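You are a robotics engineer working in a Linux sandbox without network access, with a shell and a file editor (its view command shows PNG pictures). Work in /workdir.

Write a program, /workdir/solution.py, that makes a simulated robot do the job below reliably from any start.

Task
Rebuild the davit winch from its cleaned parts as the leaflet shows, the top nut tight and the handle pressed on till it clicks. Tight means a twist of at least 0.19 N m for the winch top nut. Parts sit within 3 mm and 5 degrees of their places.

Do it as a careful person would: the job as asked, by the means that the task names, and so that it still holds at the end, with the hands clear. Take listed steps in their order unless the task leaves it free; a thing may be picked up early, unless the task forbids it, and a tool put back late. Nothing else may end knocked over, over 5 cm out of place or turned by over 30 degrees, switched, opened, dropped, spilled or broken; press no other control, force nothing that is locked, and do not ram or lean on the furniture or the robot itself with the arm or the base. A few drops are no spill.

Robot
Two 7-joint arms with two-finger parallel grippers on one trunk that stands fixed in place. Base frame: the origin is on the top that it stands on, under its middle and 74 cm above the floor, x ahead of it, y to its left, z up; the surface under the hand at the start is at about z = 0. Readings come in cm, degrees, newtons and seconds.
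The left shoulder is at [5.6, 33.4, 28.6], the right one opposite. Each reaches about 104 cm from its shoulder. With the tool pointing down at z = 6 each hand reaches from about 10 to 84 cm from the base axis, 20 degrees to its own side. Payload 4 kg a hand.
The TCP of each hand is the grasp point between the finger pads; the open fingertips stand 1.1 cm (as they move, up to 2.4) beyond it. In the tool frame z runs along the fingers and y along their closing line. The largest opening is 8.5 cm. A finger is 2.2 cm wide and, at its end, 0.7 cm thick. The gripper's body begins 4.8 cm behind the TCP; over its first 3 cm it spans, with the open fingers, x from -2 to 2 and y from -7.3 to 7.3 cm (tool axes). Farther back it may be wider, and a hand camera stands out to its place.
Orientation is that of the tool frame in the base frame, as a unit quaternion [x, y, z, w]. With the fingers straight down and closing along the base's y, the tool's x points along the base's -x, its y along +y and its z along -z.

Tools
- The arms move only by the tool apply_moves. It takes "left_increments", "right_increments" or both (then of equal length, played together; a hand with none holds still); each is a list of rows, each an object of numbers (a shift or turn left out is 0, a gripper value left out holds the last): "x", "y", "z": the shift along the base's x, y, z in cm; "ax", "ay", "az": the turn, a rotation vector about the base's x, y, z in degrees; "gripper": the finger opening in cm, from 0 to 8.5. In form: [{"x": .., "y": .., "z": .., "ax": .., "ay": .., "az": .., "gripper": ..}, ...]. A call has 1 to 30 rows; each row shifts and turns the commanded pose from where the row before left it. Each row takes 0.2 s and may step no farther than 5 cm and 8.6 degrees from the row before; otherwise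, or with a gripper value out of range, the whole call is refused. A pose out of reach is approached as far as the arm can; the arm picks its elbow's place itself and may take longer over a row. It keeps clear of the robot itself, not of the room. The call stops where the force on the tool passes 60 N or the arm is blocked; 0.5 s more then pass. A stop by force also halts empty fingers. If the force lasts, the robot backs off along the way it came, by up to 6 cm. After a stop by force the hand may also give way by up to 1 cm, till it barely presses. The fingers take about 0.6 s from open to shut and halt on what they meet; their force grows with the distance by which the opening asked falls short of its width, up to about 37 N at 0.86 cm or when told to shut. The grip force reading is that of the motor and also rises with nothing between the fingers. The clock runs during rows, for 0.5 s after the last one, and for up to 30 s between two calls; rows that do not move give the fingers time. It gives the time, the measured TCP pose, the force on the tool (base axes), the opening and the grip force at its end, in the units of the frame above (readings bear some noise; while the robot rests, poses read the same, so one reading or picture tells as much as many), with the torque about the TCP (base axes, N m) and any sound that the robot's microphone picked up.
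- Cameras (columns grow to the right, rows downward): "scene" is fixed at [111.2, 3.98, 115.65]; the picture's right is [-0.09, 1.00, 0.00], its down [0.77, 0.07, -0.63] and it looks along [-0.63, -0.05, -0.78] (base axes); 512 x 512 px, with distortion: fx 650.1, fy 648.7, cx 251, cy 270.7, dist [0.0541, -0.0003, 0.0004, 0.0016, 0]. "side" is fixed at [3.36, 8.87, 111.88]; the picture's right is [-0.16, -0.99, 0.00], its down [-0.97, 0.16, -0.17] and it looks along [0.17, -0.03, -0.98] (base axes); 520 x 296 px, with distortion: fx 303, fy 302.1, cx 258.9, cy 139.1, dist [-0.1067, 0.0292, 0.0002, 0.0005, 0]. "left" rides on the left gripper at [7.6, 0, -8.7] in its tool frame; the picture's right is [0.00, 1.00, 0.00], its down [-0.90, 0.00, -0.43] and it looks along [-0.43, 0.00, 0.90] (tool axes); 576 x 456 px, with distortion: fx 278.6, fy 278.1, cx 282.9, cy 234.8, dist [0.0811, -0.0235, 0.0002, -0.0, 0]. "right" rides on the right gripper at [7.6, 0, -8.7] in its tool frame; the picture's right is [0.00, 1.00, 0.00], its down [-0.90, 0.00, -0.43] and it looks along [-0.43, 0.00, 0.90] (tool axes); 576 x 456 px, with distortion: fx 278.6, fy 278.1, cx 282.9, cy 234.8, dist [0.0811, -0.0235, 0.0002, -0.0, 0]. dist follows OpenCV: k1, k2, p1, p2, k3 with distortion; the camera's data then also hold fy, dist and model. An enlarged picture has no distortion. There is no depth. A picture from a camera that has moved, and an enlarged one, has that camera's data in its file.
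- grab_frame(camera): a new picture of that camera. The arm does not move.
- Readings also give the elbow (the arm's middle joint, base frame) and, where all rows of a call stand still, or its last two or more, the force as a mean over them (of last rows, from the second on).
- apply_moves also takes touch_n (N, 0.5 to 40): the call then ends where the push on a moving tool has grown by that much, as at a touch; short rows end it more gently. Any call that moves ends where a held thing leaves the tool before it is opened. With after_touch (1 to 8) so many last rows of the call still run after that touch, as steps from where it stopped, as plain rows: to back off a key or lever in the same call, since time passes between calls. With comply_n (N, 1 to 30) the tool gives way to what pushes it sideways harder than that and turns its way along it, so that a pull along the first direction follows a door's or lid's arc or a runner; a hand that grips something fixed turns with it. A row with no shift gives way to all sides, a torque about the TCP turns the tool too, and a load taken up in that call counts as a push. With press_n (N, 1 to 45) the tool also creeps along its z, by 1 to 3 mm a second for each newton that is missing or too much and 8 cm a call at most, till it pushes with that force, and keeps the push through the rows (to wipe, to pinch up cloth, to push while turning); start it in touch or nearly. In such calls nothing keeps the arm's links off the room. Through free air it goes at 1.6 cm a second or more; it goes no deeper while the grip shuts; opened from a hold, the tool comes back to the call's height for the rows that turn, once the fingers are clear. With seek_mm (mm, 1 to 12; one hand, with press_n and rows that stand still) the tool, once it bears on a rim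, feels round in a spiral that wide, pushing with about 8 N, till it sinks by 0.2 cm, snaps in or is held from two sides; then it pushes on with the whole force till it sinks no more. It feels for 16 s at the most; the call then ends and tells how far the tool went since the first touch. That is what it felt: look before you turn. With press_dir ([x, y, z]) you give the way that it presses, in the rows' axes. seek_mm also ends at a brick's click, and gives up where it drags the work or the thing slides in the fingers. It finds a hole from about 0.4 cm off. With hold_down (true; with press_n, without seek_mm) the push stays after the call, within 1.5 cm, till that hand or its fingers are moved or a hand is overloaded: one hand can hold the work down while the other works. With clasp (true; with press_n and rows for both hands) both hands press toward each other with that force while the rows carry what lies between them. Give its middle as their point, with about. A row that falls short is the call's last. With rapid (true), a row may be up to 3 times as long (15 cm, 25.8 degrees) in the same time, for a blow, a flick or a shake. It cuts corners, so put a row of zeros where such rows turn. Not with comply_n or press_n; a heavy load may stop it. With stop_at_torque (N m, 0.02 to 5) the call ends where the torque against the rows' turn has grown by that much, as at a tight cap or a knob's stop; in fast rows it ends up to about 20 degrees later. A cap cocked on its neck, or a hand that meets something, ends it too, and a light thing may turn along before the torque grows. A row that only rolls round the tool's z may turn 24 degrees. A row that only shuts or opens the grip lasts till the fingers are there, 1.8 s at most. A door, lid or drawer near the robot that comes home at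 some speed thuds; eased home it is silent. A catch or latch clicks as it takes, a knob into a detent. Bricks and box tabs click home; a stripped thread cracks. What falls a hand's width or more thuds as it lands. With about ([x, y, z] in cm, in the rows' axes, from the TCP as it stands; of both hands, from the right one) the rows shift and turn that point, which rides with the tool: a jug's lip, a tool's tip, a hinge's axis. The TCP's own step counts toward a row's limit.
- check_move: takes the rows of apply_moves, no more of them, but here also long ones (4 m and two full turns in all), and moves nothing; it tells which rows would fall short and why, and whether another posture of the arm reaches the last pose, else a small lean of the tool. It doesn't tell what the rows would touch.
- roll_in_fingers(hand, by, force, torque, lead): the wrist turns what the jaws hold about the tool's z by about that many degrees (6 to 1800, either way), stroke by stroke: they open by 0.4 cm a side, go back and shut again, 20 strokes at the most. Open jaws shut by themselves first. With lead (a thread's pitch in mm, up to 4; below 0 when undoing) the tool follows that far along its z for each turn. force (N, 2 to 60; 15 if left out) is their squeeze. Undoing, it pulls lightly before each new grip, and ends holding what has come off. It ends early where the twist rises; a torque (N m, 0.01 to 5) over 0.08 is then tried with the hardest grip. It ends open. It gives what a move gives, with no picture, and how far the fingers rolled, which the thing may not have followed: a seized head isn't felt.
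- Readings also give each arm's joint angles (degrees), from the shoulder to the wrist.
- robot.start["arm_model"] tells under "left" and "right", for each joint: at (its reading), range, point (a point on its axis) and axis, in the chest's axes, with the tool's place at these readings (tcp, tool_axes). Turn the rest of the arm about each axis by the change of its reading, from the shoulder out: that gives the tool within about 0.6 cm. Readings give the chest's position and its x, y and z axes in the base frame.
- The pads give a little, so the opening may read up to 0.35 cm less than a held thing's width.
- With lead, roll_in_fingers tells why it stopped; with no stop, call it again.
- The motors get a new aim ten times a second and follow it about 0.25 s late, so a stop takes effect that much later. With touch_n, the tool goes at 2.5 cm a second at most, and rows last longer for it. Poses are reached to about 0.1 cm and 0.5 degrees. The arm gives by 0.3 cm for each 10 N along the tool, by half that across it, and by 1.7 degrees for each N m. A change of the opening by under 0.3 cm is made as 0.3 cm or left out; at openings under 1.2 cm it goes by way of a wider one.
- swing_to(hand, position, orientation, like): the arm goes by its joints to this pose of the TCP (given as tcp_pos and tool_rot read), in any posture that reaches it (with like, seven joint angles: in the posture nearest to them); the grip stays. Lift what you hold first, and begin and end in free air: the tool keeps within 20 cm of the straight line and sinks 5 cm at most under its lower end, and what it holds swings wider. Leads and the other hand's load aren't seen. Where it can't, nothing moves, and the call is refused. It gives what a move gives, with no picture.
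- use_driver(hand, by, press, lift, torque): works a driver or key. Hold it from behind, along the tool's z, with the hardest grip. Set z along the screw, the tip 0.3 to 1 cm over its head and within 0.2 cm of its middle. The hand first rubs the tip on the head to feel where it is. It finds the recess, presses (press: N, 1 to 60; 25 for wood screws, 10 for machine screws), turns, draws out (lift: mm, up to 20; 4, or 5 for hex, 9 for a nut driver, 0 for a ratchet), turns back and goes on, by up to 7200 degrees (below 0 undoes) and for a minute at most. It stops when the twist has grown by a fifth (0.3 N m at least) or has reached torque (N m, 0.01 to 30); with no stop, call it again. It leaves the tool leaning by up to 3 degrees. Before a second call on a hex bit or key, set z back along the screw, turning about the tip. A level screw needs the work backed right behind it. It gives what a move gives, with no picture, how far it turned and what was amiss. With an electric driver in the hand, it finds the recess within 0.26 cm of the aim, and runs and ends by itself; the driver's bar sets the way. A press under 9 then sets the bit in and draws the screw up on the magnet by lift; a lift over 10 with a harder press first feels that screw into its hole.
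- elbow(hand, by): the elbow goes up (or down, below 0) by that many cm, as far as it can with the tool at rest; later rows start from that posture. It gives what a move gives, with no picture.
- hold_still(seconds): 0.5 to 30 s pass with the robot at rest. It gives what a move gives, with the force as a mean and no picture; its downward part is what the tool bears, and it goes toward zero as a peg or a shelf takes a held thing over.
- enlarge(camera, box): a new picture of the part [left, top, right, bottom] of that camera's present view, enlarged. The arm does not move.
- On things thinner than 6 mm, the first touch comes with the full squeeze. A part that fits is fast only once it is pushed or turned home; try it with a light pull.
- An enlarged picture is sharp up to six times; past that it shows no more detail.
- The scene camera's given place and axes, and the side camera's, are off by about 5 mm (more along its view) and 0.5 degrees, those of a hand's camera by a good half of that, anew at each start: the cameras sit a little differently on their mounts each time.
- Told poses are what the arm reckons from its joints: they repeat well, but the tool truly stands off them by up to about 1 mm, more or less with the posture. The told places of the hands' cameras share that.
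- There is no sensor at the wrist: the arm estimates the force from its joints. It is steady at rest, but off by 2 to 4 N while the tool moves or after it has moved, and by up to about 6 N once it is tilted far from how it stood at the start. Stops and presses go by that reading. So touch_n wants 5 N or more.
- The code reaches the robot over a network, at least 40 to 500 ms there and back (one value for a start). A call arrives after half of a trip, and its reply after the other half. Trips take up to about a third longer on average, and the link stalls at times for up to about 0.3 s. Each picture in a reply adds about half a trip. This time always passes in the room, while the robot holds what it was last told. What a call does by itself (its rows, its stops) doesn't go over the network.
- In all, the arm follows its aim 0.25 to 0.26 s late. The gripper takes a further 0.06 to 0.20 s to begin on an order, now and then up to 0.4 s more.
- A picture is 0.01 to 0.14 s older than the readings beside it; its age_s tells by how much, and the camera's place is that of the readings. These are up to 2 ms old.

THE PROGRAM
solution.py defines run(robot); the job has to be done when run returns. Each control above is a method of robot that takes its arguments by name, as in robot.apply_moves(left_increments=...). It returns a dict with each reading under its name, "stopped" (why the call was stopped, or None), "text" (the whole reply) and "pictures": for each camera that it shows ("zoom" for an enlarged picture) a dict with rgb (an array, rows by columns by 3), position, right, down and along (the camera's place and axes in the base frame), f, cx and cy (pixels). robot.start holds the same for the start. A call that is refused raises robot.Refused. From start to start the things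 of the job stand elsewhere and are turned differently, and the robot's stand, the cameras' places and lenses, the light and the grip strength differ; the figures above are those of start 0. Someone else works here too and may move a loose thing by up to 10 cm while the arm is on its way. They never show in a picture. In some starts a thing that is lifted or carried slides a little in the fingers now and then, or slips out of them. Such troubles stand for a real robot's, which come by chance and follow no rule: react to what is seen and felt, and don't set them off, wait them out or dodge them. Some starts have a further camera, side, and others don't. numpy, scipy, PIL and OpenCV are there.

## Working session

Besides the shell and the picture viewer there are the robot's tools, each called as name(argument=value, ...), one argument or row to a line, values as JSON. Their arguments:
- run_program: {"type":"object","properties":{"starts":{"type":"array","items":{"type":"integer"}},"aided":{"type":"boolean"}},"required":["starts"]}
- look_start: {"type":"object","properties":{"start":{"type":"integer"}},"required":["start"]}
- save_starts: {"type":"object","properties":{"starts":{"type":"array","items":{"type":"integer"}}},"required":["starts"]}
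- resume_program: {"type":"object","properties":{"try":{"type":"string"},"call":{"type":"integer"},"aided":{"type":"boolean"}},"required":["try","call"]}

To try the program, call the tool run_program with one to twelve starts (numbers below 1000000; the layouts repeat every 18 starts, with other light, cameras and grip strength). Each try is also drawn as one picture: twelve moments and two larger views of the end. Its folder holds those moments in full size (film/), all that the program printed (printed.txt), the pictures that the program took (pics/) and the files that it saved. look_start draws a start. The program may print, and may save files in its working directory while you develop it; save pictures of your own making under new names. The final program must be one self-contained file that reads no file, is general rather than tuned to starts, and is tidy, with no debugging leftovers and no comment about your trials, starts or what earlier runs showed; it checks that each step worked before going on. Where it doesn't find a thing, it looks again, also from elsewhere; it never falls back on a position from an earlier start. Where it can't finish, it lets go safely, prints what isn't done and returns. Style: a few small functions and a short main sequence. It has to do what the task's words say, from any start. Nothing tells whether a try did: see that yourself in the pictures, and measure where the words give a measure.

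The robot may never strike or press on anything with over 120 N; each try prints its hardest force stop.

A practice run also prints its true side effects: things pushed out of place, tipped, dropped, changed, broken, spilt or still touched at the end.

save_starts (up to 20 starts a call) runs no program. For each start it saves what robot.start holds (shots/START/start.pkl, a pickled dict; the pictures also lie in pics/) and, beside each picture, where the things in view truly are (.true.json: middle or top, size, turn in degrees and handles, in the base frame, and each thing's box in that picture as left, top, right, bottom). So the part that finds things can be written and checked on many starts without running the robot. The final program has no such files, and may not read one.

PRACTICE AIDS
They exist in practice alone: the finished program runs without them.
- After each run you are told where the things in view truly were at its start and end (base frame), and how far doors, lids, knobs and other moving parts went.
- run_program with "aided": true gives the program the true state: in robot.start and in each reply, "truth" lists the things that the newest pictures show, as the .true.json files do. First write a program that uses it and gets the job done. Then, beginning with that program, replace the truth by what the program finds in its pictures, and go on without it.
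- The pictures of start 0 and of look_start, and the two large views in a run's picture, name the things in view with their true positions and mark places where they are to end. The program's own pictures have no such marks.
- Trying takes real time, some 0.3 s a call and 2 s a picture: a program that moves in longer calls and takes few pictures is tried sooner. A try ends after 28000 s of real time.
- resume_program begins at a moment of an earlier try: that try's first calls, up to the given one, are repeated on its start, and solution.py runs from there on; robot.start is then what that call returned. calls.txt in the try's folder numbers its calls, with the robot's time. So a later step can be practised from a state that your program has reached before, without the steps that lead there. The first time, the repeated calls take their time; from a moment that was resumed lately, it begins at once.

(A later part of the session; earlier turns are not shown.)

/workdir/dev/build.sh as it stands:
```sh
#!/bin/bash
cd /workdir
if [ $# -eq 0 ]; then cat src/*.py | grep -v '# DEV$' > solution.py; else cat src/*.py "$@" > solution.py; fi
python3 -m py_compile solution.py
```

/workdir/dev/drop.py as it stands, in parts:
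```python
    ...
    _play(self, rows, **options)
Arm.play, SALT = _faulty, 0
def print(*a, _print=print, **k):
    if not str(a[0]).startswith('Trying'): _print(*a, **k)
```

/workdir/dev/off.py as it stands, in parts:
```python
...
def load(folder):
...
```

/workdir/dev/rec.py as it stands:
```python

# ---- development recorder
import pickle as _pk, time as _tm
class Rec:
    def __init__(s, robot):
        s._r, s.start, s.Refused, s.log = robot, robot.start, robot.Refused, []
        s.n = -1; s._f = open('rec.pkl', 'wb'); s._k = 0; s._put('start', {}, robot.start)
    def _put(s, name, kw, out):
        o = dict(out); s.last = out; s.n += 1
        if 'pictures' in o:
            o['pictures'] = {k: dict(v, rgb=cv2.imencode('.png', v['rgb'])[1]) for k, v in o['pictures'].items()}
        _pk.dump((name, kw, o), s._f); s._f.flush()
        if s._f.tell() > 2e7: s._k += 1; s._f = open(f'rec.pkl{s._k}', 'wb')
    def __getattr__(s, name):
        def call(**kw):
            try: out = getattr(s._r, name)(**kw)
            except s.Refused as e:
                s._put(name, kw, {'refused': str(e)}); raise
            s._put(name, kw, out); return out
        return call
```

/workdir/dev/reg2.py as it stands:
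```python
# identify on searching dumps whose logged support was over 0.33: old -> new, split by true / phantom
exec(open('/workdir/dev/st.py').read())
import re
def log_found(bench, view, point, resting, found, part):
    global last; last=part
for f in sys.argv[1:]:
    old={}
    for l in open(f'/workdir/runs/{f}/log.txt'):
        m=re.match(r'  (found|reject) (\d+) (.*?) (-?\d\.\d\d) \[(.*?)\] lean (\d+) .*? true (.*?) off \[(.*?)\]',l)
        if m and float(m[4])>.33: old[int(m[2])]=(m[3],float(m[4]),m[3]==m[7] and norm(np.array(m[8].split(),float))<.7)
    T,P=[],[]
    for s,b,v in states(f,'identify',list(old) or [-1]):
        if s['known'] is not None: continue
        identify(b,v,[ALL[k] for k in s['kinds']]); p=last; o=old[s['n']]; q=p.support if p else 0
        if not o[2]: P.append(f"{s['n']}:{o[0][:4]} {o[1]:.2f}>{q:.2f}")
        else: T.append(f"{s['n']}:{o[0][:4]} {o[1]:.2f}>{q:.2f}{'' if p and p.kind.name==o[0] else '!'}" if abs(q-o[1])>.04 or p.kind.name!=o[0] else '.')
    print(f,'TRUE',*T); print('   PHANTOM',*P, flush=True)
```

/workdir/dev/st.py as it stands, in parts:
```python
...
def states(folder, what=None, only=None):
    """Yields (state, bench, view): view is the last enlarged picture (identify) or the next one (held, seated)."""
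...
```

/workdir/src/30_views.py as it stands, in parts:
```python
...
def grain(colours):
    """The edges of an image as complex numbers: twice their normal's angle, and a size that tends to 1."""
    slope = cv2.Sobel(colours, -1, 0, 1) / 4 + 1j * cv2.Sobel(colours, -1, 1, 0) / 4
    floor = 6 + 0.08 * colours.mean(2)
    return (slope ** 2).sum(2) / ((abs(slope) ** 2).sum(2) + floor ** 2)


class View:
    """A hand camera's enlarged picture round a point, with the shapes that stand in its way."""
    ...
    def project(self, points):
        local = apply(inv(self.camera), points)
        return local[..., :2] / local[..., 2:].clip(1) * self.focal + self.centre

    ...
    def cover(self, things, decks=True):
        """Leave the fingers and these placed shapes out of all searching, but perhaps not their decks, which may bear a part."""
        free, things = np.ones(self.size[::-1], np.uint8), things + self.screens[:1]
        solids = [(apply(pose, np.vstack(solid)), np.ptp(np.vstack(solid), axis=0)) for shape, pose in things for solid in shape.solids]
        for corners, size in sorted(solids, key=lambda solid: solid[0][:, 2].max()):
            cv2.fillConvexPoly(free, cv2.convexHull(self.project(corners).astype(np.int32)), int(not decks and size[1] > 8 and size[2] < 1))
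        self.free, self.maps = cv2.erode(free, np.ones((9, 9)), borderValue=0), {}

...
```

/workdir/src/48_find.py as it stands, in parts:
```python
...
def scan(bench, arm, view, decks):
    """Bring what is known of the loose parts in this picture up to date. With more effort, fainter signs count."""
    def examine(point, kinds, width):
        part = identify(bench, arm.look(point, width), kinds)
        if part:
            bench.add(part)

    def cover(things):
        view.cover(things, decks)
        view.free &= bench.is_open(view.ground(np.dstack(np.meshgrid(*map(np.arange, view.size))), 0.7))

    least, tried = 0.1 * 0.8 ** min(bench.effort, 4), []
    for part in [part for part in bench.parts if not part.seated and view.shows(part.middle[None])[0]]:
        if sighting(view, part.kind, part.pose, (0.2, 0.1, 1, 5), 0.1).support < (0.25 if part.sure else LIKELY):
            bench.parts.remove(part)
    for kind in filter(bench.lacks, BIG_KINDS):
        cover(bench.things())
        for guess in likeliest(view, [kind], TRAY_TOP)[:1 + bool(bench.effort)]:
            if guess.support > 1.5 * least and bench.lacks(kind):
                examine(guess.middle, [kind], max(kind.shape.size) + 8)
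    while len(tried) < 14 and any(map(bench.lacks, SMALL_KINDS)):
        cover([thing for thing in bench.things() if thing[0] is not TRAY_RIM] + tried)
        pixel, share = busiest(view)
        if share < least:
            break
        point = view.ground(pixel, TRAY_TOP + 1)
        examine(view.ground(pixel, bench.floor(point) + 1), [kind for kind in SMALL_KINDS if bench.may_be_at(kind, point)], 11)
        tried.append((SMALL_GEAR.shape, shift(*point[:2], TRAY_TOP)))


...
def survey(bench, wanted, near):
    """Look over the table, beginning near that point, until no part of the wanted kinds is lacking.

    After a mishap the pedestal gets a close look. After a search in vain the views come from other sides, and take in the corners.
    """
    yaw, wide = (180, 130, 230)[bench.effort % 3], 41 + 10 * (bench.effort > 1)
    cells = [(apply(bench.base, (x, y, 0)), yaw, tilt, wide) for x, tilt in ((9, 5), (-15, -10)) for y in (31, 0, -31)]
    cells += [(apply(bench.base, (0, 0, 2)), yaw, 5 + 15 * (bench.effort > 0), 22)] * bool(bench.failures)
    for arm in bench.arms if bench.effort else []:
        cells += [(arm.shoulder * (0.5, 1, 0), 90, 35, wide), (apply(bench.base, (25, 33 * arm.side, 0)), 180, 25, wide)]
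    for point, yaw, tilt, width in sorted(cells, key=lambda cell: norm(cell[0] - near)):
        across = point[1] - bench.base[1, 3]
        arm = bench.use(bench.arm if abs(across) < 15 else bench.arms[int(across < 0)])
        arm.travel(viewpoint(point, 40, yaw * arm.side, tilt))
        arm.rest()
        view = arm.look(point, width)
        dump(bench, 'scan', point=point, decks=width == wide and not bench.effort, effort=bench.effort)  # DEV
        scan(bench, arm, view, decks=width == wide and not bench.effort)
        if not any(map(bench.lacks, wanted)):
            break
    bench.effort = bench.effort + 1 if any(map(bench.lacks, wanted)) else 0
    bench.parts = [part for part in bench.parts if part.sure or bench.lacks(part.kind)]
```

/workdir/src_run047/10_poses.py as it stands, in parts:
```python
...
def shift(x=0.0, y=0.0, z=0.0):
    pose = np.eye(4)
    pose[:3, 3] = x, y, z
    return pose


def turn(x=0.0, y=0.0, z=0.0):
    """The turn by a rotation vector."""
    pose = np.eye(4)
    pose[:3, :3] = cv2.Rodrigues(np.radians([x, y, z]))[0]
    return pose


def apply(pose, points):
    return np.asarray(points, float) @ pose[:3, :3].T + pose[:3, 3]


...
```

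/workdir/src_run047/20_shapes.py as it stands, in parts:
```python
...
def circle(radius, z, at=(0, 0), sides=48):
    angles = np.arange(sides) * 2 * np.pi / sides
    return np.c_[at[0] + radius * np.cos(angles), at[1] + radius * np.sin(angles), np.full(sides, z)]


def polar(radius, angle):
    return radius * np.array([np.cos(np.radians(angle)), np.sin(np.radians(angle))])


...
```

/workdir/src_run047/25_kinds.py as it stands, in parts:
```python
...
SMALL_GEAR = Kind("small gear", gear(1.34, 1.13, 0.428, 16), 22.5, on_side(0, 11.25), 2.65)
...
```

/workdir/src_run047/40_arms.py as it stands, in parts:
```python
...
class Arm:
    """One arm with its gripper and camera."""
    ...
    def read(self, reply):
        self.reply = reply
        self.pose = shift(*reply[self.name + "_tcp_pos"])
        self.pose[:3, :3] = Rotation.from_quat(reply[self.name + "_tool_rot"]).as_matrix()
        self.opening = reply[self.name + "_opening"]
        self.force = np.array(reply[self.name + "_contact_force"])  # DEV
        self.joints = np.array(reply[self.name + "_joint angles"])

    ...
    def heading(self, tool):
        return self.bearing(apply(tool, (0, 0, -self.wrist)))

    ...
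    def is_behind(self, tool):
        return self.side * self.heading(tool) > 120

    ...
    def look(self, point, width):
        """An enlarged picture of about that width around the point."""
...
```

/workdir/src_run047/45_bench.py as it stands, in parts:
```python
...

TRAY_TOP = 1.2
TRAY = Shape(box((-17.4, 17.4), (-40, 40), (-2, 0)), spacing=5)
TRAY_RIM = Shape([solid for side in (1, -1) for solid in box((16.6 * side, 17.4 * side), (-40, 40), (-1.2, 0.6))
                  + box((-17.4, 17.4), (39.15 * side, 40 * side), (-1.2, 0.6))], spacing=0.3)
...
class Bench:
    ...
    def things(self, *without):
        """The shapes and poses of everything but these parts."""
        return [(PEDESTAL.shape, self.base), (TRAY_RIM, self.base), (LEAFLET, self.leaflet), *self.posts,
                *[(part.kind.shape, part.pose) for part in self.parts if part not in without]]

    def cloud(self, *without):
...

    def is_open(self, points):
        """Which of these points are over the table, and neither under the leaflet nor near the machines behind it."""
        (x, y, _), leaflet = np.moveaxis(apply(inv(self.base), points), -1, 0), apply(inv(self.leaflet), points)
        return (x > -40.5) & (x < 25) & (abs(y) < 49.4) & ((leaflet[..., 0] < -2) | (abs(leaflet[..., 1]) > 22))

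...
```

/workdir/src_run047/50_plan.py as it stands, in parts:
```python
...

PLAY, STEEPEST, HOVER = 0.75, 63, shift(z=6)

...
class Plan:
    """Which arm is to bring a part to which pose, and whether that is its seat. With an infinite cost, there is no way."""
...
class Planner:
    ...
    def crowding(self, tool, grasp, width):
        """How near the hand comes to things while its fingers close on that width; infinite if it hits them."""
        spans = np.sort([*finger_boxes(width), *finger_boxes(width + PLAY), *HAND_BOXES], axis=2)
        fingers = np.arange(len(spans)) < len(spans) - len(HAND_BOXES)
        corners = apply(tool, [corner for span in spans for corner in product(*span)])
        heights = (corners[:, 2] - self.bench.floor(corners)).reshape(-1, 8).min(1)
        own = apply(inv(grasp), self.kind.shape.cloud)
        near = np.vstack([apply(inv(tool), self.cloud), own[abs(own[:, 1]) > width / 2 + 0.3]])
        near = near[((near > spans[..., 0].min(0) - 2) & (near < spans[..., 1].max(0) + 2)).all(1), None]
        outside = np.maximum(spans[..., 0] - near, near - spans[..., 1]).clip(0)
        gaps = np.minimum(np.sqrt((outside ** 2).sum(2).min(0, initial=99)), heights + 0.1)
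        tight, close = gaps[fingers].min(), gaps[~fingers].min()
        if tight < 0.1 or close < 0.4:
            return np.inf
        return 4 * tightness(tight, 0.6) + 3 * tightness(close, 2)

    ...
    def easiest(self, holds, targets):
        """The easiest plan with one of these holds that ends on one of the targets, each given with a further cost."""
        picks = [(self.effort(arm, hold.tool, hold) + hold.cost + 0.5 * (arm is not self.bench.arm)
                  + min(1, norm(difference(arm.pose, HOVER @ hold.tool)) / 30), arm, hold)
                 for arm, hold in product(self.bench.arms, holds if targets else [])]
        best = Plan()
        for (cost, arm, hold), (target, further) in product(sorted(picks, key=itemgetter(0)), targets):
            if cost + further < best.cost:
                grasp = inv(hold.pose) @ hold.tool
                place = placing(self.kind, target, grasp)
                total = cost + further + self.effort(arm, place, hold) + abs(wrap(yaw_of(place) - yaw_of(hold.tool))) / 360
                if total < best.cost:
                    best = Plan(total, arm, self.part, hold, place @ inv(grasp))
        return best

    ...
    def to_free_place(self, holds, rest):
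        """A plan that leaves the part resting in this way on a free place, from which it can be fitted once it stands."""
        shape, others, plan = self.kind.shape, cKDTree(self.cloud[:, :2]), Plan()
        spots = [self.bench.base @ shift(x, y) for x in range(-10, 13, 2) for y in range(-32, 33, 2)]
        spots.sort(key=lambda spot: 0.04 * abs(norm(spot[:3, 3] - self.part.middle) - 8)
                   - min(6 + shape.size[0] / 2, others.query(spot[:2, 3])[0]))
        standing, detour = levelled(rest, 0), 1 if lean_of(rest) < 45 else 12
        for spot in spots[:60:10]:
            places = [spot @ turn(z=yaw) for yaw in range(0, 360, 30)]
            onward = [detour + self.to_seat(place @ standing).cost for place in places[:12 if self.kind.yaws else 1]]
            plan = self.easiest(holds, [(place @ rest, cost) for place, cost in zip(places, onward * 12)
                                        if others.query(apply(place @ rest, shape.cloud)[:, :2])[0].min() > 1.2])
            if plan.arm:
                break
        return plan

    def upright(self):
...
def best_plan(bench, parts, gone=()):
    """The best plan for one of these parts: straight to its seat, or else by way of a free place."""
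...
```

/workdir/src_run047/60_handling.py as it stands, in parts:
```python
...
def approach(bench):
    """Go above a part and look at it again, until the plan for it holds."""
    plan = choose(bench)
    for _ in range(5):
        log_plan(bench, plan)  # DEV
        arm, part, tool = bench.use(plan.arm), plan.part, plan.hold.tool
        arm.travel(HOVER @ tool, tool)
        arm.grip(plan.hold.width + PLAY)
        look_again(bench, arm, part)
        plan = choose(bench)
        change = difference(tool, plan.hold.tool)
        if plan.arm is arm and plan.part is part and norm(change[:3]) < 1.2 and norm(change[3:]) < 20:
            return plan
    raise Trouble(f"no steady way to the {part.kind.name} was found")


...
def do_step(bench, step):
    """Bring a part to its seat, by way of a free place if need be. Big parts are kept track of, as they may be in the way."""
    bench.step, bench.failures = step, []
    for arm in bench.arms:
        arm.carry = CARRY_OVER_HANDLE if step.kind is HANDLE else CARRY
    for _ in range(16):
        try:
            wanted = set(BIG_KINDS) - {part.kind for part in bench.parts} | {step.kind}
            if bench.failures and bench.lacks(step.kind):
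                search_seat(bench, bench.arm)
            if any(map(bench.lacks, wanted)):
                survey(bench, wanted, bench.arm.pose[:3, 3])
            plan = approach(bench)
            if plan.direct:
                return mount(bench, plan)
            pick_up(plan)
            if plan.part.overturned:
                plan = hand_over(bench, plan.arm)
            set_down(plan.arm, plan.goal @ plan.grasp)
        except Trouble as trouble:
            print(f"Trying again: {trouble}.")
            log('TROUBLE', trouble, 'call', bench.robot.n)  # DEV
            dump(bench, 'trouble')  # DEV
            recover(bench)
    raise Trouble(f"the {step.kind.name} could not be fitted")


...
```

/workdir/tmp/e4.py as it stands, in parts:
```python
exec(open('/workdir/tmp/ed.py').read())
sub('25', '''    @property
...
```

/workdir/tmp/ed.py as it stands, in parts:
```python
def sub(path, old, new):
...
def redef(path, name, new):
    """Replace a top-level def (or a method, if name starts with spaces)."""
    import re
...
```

```bash
cd /workdir && grep -n "stopped\|force" runs/045_start110/log.txt | grep -v "touch\|None" | head -8 | cut -c1-220; grep "^    play" runs/045_start110/log.txt | grep -v None | grep -v "touch" | head -5 | cut -c1-250; python3 - <<'E'
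exec(open('/workdir/dev/st.py').read())
ims=[]
for f,only in (('045_start120',None),('045_start110',None)):
    k=0
    for s,b,v in states(f,'scan'):
        rel=apply(inv(b.base),s['point'])
        if rel[0]>20 and k<2:
            k+=1; im=v.rgb[...,::-1].copy()
            for x in (20,25,30,35,40):
                for y in range(-50,51,5):
                    p=v.project(apply(b.base,(x,y,-1.2))); cv2.circle(im,tuple(int(t) for t in p),2,(0,0,255) if x%10 else (0,255,0),-1)
            ims.append(im)
cv2.imwrite('/workdir/tmp/a.png',np.vstack([np.hstack(ims[:2]),np.hstack(ims[2:4])]))
E
```

```text
81:    play left 4 {} 257.20 [ 15.97 -16.4   20.91] [-1.2 -1.3  1. ] 0.00 stopped in row 4 (left hand): the held thing left the tool; the commanded pose is now the measured one 
436:left_contact_force: [-1.2, -1.3, -0.7]
439:left_grasp_force: 0
525:    play right 9 {} 1216.00 [ 68.31 -40.79  23.24] [-1.2  0.5  1. ] 3.20 stopped in row 9 (right hand): the force on the tool passed its limit at 86 N (the readings are from after the stop); the commanded pose is now
628:    play right 11 {} 1471.00 [ 71.24 -40.08  22.1 ] [-0.3  1.3  1.1] 3.20 stopped in row 11 (right hand): the arm was blocked (hand on something outside); the commanded pose is now the measured one 
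739:left_contact_force: [-3.2, -4.3, -1.8]
742:left_grasp_force: 0.1
859:left_contact_force: [-0.7, -2.5, 0.0]
    play left 4 {} 257.20 [ 15.97 -16.4   20.91] [-1.2 -1.3  1. ] 0.00 stopped in row 4 (left hand): the held thing left the tool; the commanded pose is now the measured one 
    play right 9 {} 1216.00 [ 68.31 -40.79  23.24] [-1.2  0.5  1. ] 3.20 stopped in row 9 (right hand): the force on the tool passed its limit at 86 N (the readings are from after the stop); the commanded pose is now the measured one 
    play right 11 {} 1471.00 [ 71.24 -40.08  22.1 ] [-0.3  1.3  1.1] 3.20 stopped in row 11 (right hand): the arm was blocked (hand on something outside); the commanded pose is now the measured one 
    play right 2 {} 1994.60 [ 72.7  -41.51  26.41] [-4.5  0.8 -0.2] 3.25 stopped in row 2 (right hand): the held thing left the tool; the commanded pose is now the measured one 
    play right 3 {} 1998.80 [ 72.52 -42.41  25.57] [-3.6 -1.   1.3] 3.20 stopped in row 3 (right hand): the force on the tool passed its limit at 74 N (the readings are from after the stop); the commanded pose is now the measured one Traceback (most recent call last):
  File "<stdin>", line 13, in <module>
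    return _nx.concatenate(arrs, 0, dtype=dtype, casting=casting)
           ~~~~~~~~~~~~~~~^^^^^^^^^^^^^^^^^^^^^^^^^^^^^^^^^^^^^^^
ValueError: all the input array dimensions except for the concatenation axis must match exactly, but along dimension 1, the array at index 0 has size 1152 and the array at index 1 has size 576
```

View /workdir/tmp/a.png

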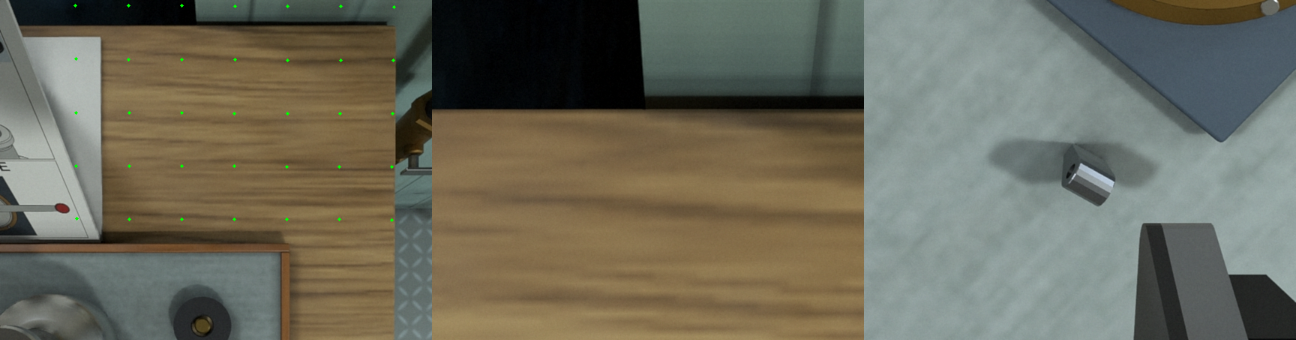

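```bash
cd /workdir && python3 - <<'E'
exec(open('tmp/ed.py').read())
# far edge
sub('45', "TRAY_TOP = 1.2\n", "TRAY_TOP, TABLE_END = 1.2, 38.0\n")
sub('45', """Which of these points are over the table, and neither under the leaflet nor near the machines behind it.""",
          """Which of these points are over the table, and neither under the leaflet nor at the table's far end.""")
sub('45', "(x < 25)", "(x < TABLE_END - 5)")
sub('50', """How near the hand comes to things while its fingers close on that width; infinite if it hits them.""",
          """How near the hand comes to things while it closes on that width; infinite if it hits them or passes the table's end.""")
sub('50', "        if tight < 0.1 or close < 0.4:\n", "        if tight < 0.1 or close < 0.4 or apply(inv(self.bench.base), corners)[:, 0].max() > TABLE_END:\n")
# hover backs off behind the arm
redef('40', '    raised', '''
    def lifted(self, tool, lift):
        """The pose that much higher. Behind the arm it also backs off from the column."""
        return shift(*polar(0.8 * lift * self.is_behind(tool), self.heading(tool)), lift) @ tool

    def raised(self, tool, more=0):
        """The pose lifted until the hand and its load clear all that stands on the tray."""
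        hanging = apply(self.load.pose, self.load.part.kind.shape.corners)[:, 2].max() if self.load else 0
        return self.lifted(tool, max(0, self.carry + more + max(0, hanging - 3) - tool[2, 3]))
''')
sub('50', "0.75, 63, shift(z=6)", "0.75, 63, 6.0")
sub('50', "HOVER @ hold.tool", "arm.lifted(hold.tool, HOVER)")
sub('60', "HOVER @ tool", "arm.lifted(tool, HOVER)")
# best of the free places
sub('50', """        shape, others, plan = self.kind.shape, cKDTree(self.cloud[:, :2]), Plan()""", """        shape, others, plans = self.kind.shape, cKDTree(self.cloud[:, :2]), []""")
sub('50', """            plan = self.easiest(holds, [(place @ rest, cost) for place, cost in zip(places, onward * 12)
                                        if others.query(apply(place @ rest, shape.cloud)[:, :2])[0].min() > 1.2])
            if plan.arm:
                break
        return plan
""", """            plans.append(self.easiest(holds, [(place @ rest, cost) for place, cost in zip(places, onward * 12)
                                              if others.query(apply(place @ rest, shape.cloud)[:, :2])[0].min() > 1.2]))
            if plans[-1].cost < detour + 10:
                break
        return min(plans, key=lambda plan: plan.cost)
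""")
# tried spots
sub('48', """        cover([thing for thing in bench.things() if thing[0] is not TRAY_RIM] + tried)
        pixel, share = busiest(view)
""", """        cover([thing for thing in bench.things() if thing[0] is not TRAY_RIM])
        pixel, share = busiest(view, tried)
""")
sub('48', "        tried.append((SMALL_GEAR.shape, shift(*point[:2], TRAY_TOP)))\n", "        tried.append(pixel)\n")
redef('30', 'busiest', '''
def busiest(view, tried):
    """The pixel, away from the tried ones, round which the most edges run in all directions, and their share of its surroundings."""
    edges, spread = grain(view.image), 0.8 / view.pixel(view.point)
    for pixel in tried:
        cv2.circle(view.free, pixel.tolist(), int(2.2 * spread), 0, -1)
    edges *= abs(edges) ** 2 * view.free
    total, real, imaginary = (cv2.GaussianBlur(part, (0, 0), spread) for part in (abs(edges), edges.real, edges.imag))
    _, share, _, pixel = cv2.minMaxLoc((total - np.hypot(real, imaginary)) * view.free)
    return np.array(pixel), share
''')
sub('48', "    for arm in bench.arms if bench.effort else []:", "    for arm in bench.arms if bench.effort or bench.failures else []:")
sub('48', """    After a mishap the pedestal gets a close look. After a search in vain the views come from other sides, and take in the corners.""",
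          """    After a mishap the pedestal gets a close look, and after a search in vain the views come from other sides.
    Both times they also take in the corners.""")
sub('60', "    for _ in range(16):", "    for _ in range(24):")
E
cat > tmp/c4.py <<'E'
exec(open('/workdir/dev/st.py').read())
for s,bench,view in states('048_start152','identify',[436]):
    part=bench.parts[s['known']]
    for x,y in (-1,32.5),(-0.3,33.3),(-0.5,30),(1,38):
        row=[]
        for yaw in range(0,180,20):
            part.pose=shift(x,y,0)@turn(z=yaw)@shift(-0.62)
            t=time.time(); p=best_plan(bench,[part]); row.append(f"{p.cost:.0f}/{p.hold.width if p.arm else 0:.1f}/{time.time()-t:.0f}s")
        print(x,y,*row,flush=True)
E
OMP_NUM_THREADS=1 python3 tmp/c4.py
```

```text
-1 32.5 10/1.2/2s 10/1.2/3s 13/2.4/6s 11/2.4/6s 10/2.4/2s 10/2.4/2s 11/2.4/2s 12/1.2/6s 11/1.2/6s
-0.3 33.3 11/1.2/2s 10/1.2/4s inf/0.0/6s 12/2.4/7s 11/2.4/7s 12/2.4/7s 13/2.4/7s 15/2.2/7s 14/1.2/7s
-0.5 30 9/1.2/2s 10/1.2/3s 21/1.2/7s 13/2.4/7s 11/2.4/7s 10/2.4/2s 10/2.4/2s 12/2.4/7s 13/1.2/7s
1 38 11/2.4/2s 9/2.4/2s 9/2.4/3s 9/2.4/3s 10/2.4/2s 11/2.3/7s 10/1.2/2s 10/1.2/2s 12/1.2/7s
```

```bash
cd /workdir && cat > tmp/c5.py <<'E'
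exec(open('/workdir/dev/st.py').read())
for s,bench,view in states('048_start152','scan'):
    if not 500<s['n']<530: continue
    pts=[]
    arm=view.arm; arm.look=lambda p,w:(pts.append(np.round(p,1).tolist()),view)[1]
    identify=lambda *a,**k:None
    bench.effort=s['effort']; scan(bench,arm,view,s['decks']); print(s['n'],pts)
E
OMP_NUM_THREADS=1 python3 tmp/c5.py; sed -i 's/_faulty, 0$/_faulty, 5/' dev/drop.py; grep -n "SALT" dev/drop.py | tail -1; dev/build.sh dev/rec.py dev/truth.py dev/drop.py
```

```text
502 [[40.7, 4.3, 3.0]]
507 [[30.5, 4.2, 3.0], [35.4, 7.1, 3.0], [30.4, -1.6, 3.0], [35.2, 3.7, 6.0]]
527 [[51.6, -37.5, 2.2], [35.4, -39.4, 1.0], [48.9, -39.5, 1.0], [53.5, -31.1, 1.0], [31.4, -39.4, 1.0], [38.4, -39.6, 1.0]]
19:Arm.play, SALT = _faulty, 5
```

run_program(
  starts=[170,172],
  aided=true,
)

```text
start 170: the program ran to its end; ended at 1964 s after 911 calls; force stops 0; side effects: none; picture: runs/050_start170/film.png
truly, at the start (base frame, cm): large winch gear middle [25.6, 15.4, 1.9], turned -90.0 degrees; small winch gear middle [24.3, 29.4, 1.9], turned -108.0 degrees; small winch gear middle [31.3, 26.9, 1.9], turned 121.0 degrees; small winch gear middle [28.4, 33.2, 1.9], turned -67.0 degrees; gear carrier middle [42.4, 16.6, 2.2], turned 83.0 degrees; winch pawl middle [48.7, 6.5, 1.9], turned 102.0 degrees; winch pawl middle [31.5, 37.4, 1.9], turned -152.0 degrees; winch pawl middle [-1.0, 32.5, 0.7], turned 21.0 degrees; roller bearing middle [55.4, 33.6, 1.3], turned -53.0 degrees; bearing spacer middle [42.5, 24.9, 2.0], turned -171.0 degrees; roller bearing middle [42.6, 37.4, 2.5], turned -125.0 degrees; winch drum middle [42.7, -15.8, 6.4], turned 85.0 degrees; winch top plate middle [45.6, -30.6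, 2.3], turned -90.0 degrees; winch top nut middle [54.9, -28.9, 0.6], turned -143.0 degrees; winch handle middle [25.6, -21.1, 4.9], turned -90.0 degrees; winch pedestal middle [35.6, 1.4, 9.1], turned -90.0 degrees
truly, at the end (base frame, cm): large winch gear middle [35.6, 1.4, 3.9], turned -106.0 degrees; small winch gear middle [34.0, 4.2, 3.9], turned 177.0 degrees; small winch gear middle [33.9, -1.4, 3.9], turned 123.0 degrees; small winch gear middle [38.9, 1.4, 3.9], turned -110.0 degrees; gear carrier middle [35.6, 1.3, 5.6], turned 30.0 degrees; winch pawl middle [32.3, 1.4, 5.8], turned -89.0 degrees; winch pawl middle [37.3, 4.2, 5.8], turned 149.0 degrees; winch pawl middle [37.2, -1.5, 5.8], turned 30.0 degrees; roller bearing middle [35.6, 1.4, 12.0], turned -62.0 degrees; bearing spacer middle [35.6, 1.4, 9.9], turned -156.0 degrees; roller bearing middle [35.6, 1.4, 7.8], turned -113.0 degrees; winch drum middle [35.7, 1.4, 8.4], turned 85.0 degrees; winch top plate middle [35.6, 1.4, 13.9], turned -45.0 degrees; winch top nut middle [35.6, 1.4, 14.7], turned 162.0 degrees; winch handle middle [35.6, -6.1, 19.2], turned -90.0 degrees
The winch is rebuilt: the top nut is tight and the handle has clicked.

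start 172: the program ran to its end; ended at 4664 s after 2825 calls; force stops 0; side effects: winch spacer on the floor; picture: runs/050_start172/film.png
truly, at the start (base frame, cm): large winch gear middle [30.8, 36.5, 1.9], turned 112.0 degrees; small winch gear middle [16.4, 40.0, 0.7], turned 154.0 degrees; small winch gear middle [30.0, 43.8, 1.9], turned 23.0 degrees; small winch gear middle [16.2, 8.7, 0.7], turned 39.0 degrees; gear carrier middle [44.1, 22.9, 2.2], turned -78.0 degrees; winch pawl middle [33.7, 21.2, 1.9], turned -20.0 degrees; winch pawl middle [19.5, 39.2, 2.2], turned -147.0 degrees; winch pawl middle [16.7, 19.0, 0.7], turned -125.0 degrees; roller bearing middle [41.0, 36.3, 2.5], turned 141.0 degrees; bearing spacer middle [38.6, 40.4, 2.0], turned -90.0 degrees; roller bearing middle [46.9, 39.1, 2.5], turned 86.0 degrees; winch drum middle [43.1, -12.6, 6.4], turned -90.0 degrees; winch top plate middle [45.6, -25.6, 2.3], turned -90.0 degrees; winch top nut middle [55.0, -27.2, 0.6], turned -4.0 degrees; winch handle middle [25.6, -16.1, 4.9], turned -90.0 degrees; winch pedestal middle [35.6, 6.4, 9.1], turned -90.0 degrees
truly, at the end (base frame, cm): large winch gear middle [35.6, 6.5, 3.9], turned 67.0 degrees; small winch gear middle [33.9, 3.6, 3.9], turned 124.0 degrees; small winch gear middle [38.9, 6.4, 3.9], turned -19.0 degrees; gear carrier middle [35.6, 6.4, 5.6], turned -90.0 degrees; winch pawl middle [37.3, 9.3, 5.8], turned 151.0 degrees; winch pawl middle [37.2, 3.5, 5.8], turned 30.0 degrees; winch pawl middle [32.3, 6.5, 5.8], turned -91.0 degrees; roller bearing middle [35.5, 6.4, 7.8], turned 141.0 degrees; bearing spacer middle [209.8, 94.8, -72.3], turned 157.0 degrees; roller bearing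 middle [46.9, 39.1, 2.5], turned 86.0 degrees; winch drum middle [43.1, -12.6, 6.4], turned -90.0 degrees; winch top plate middle [45.6, -25.6, 2.3], turned -90.0 degrees; winch top nut middle [55.0, -27.2, 0.6], turned -4.0 degrees; winch handle middle [25.6, -16.1, 4.9], turned -90.0 degrees
Stopped: the spacer could not be fitted. Not fitted: spacer, bearing, drum, top plate, top nut, handle.
```

```bash
cd /workdir; python3 dev/sum.py 050 | cut -c1-900; grep -B6 -A3 "DROP spacer" runs/050_start172/log.txt | cut -c1-200; grep -v "^    play" runs/050_start170/log.txt | grep -A6 "PLAN aside pawl left.*\[-" | cut -c1-170
```

```text
== 050_start170 The winch is rebuilt: the top nut is tight and the handle has clicked.
   SURVEY 14 lacks ['pawl'] call 104 | +larg | DROP small gear 148 [32.82 15.48 22.68] | TROUBLE the small gear is not in the fingers call 149 | +smal | +smal | +smal | +carr | +pawl | aside pawl | +pawl | aside pawl | SWING | +pawl | +bear | +spac | DROP bearing 603 [50.4 26.41 23.01] | TROUBLE the bearing is not in the fingers call 604 | +bear | +drum | DROP top plate 726 [ 28.55 -17.19 29.11] | TROUBLE the top plate is not in the fingers call 727 | TROUBLE the top plate is not where it should be call 737 | TROUBLE the top plate is not where it should be call 745 | +top | tight | tight | +top | +hand | pressFalse | press True
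== 050_start172 Stopped: the spacer could not be fitted. Not fitted: spacer, bearing, drum, top plate, top nut, handle.
   SURVEY 15 lacks ['large gear'] call 100 | DROP large gear 190 [30.46 34.9 18.91] | TROUBLE the large gear is not in the fingers call 191 | +larg | DROP small gear 288 [33.17 32.66 22.65] | TROUBLE the small gear is not in the fingers call 289 | +smal | +smal | aside small gear | +smal | +carr | +pawl | aside pawl | +pawl | aside pawl | DROP pawl 537 [26.38 38.6 22.56] | TROUBLE the pawl is not in the fingers call 538 | aside pawl | +pawl | +bear | DROP spacer 670 [36.1 5.72 22.75] | TROUBLE the spacer is not in the fingers call 671 | TROUBLE no spacer is within reach call 746 | TROUBLE no spacer is within reach call 826 | aside spacer | SWING | SWING | SWING | SWING | TROUBLE the arm does not get there call 885 | SWING | SWING | SWING | SWING | TROUBLE the arm does not get there call 892 | SWING | SWING | SWING | SWING | TROUBLE the arm does not get there call 899 | TROUBLE no spacer 
    play right 4 {'touch_n': 9} 1290.30 [39.02 39.7   3.97] [ 1.9 -2.   2.2] 4.04 None 
    play right 1 {} 1291.50 [39.06 39.71  4.02] [ 2.5 -1.4  2.9] 3.36 None 
  gripped 3.36 3.37
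    play right 3 {'touch_n': 25} 1293.00 [38.98 39.67  6.03] [ 2.2 -1.8  1.9] 3.36 None 
    play right 4 {} 1294.40 [38.9  39.66 22.68] [ 0.8 -3.3  0.1] 3.36 None 
    play right 9 {} 1297.60 [36.1   5.72 22.75] [ 1.1 -2.1  0.5] 3.84 None 
DROP spacer 670 [36.1   5.72 22.75]
    play right 1 {} 1298.90 [36.1   5.73 22.74] [ 1.1 -2.1  0.8] 0.00 None thud, thud
TROUBLE the spacer is not in the fingers call 671
    play right 1 {} 1300.10 [36.1   5.73 22.74] [ 1.  -2.2  0.9] 4.16 None 
PLAN aside pawl left 8.82 [-1.07 32.64  0.7 ] tilt 42 w 1.17 yaw 14 43 [26.68 18.3   4.32] call 481 t 1009.80
SWING left 0 [-7.3  31.23  9.12] [ -73.1  -31.4 -135.9  126.9   43.4   20.7 -110.8] [-146.47   64.17   73.13  126.79  -37.14   80.27   58.5 ] left hand would fall short: 
UNWIND left [ 26.3   5.6  -4.6  64.9   0.4 109.5  -0.6]
  found 492 pawl 0.78 [-0.84 32.61  0.7 ] lean 0 yaw 21 true pawl off [ 0.16  0.11 -0.  ] tilt 180 yaw 21.0 | pawl:0.78 pawlL:0.28 pawl:0.23 ev 3.44
  gripped 1.20 1.17
PLAN direct pawl right 4.36 [27.86 19.41  1.85] tilt 38 w 2.45 yaw -9 -60 [37.46 -2.06  7.87] call 505 t 881.10
  found 514 pawl 0.86 [27.94 19.46  1.85] lean 0 yaw 79 true pawl off [ 0.04  0.06 -0.05] tilt 180 yaw 80.0 | pawl:0.86 pawl:0.86 pawl:0.42 ev 6.94
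```

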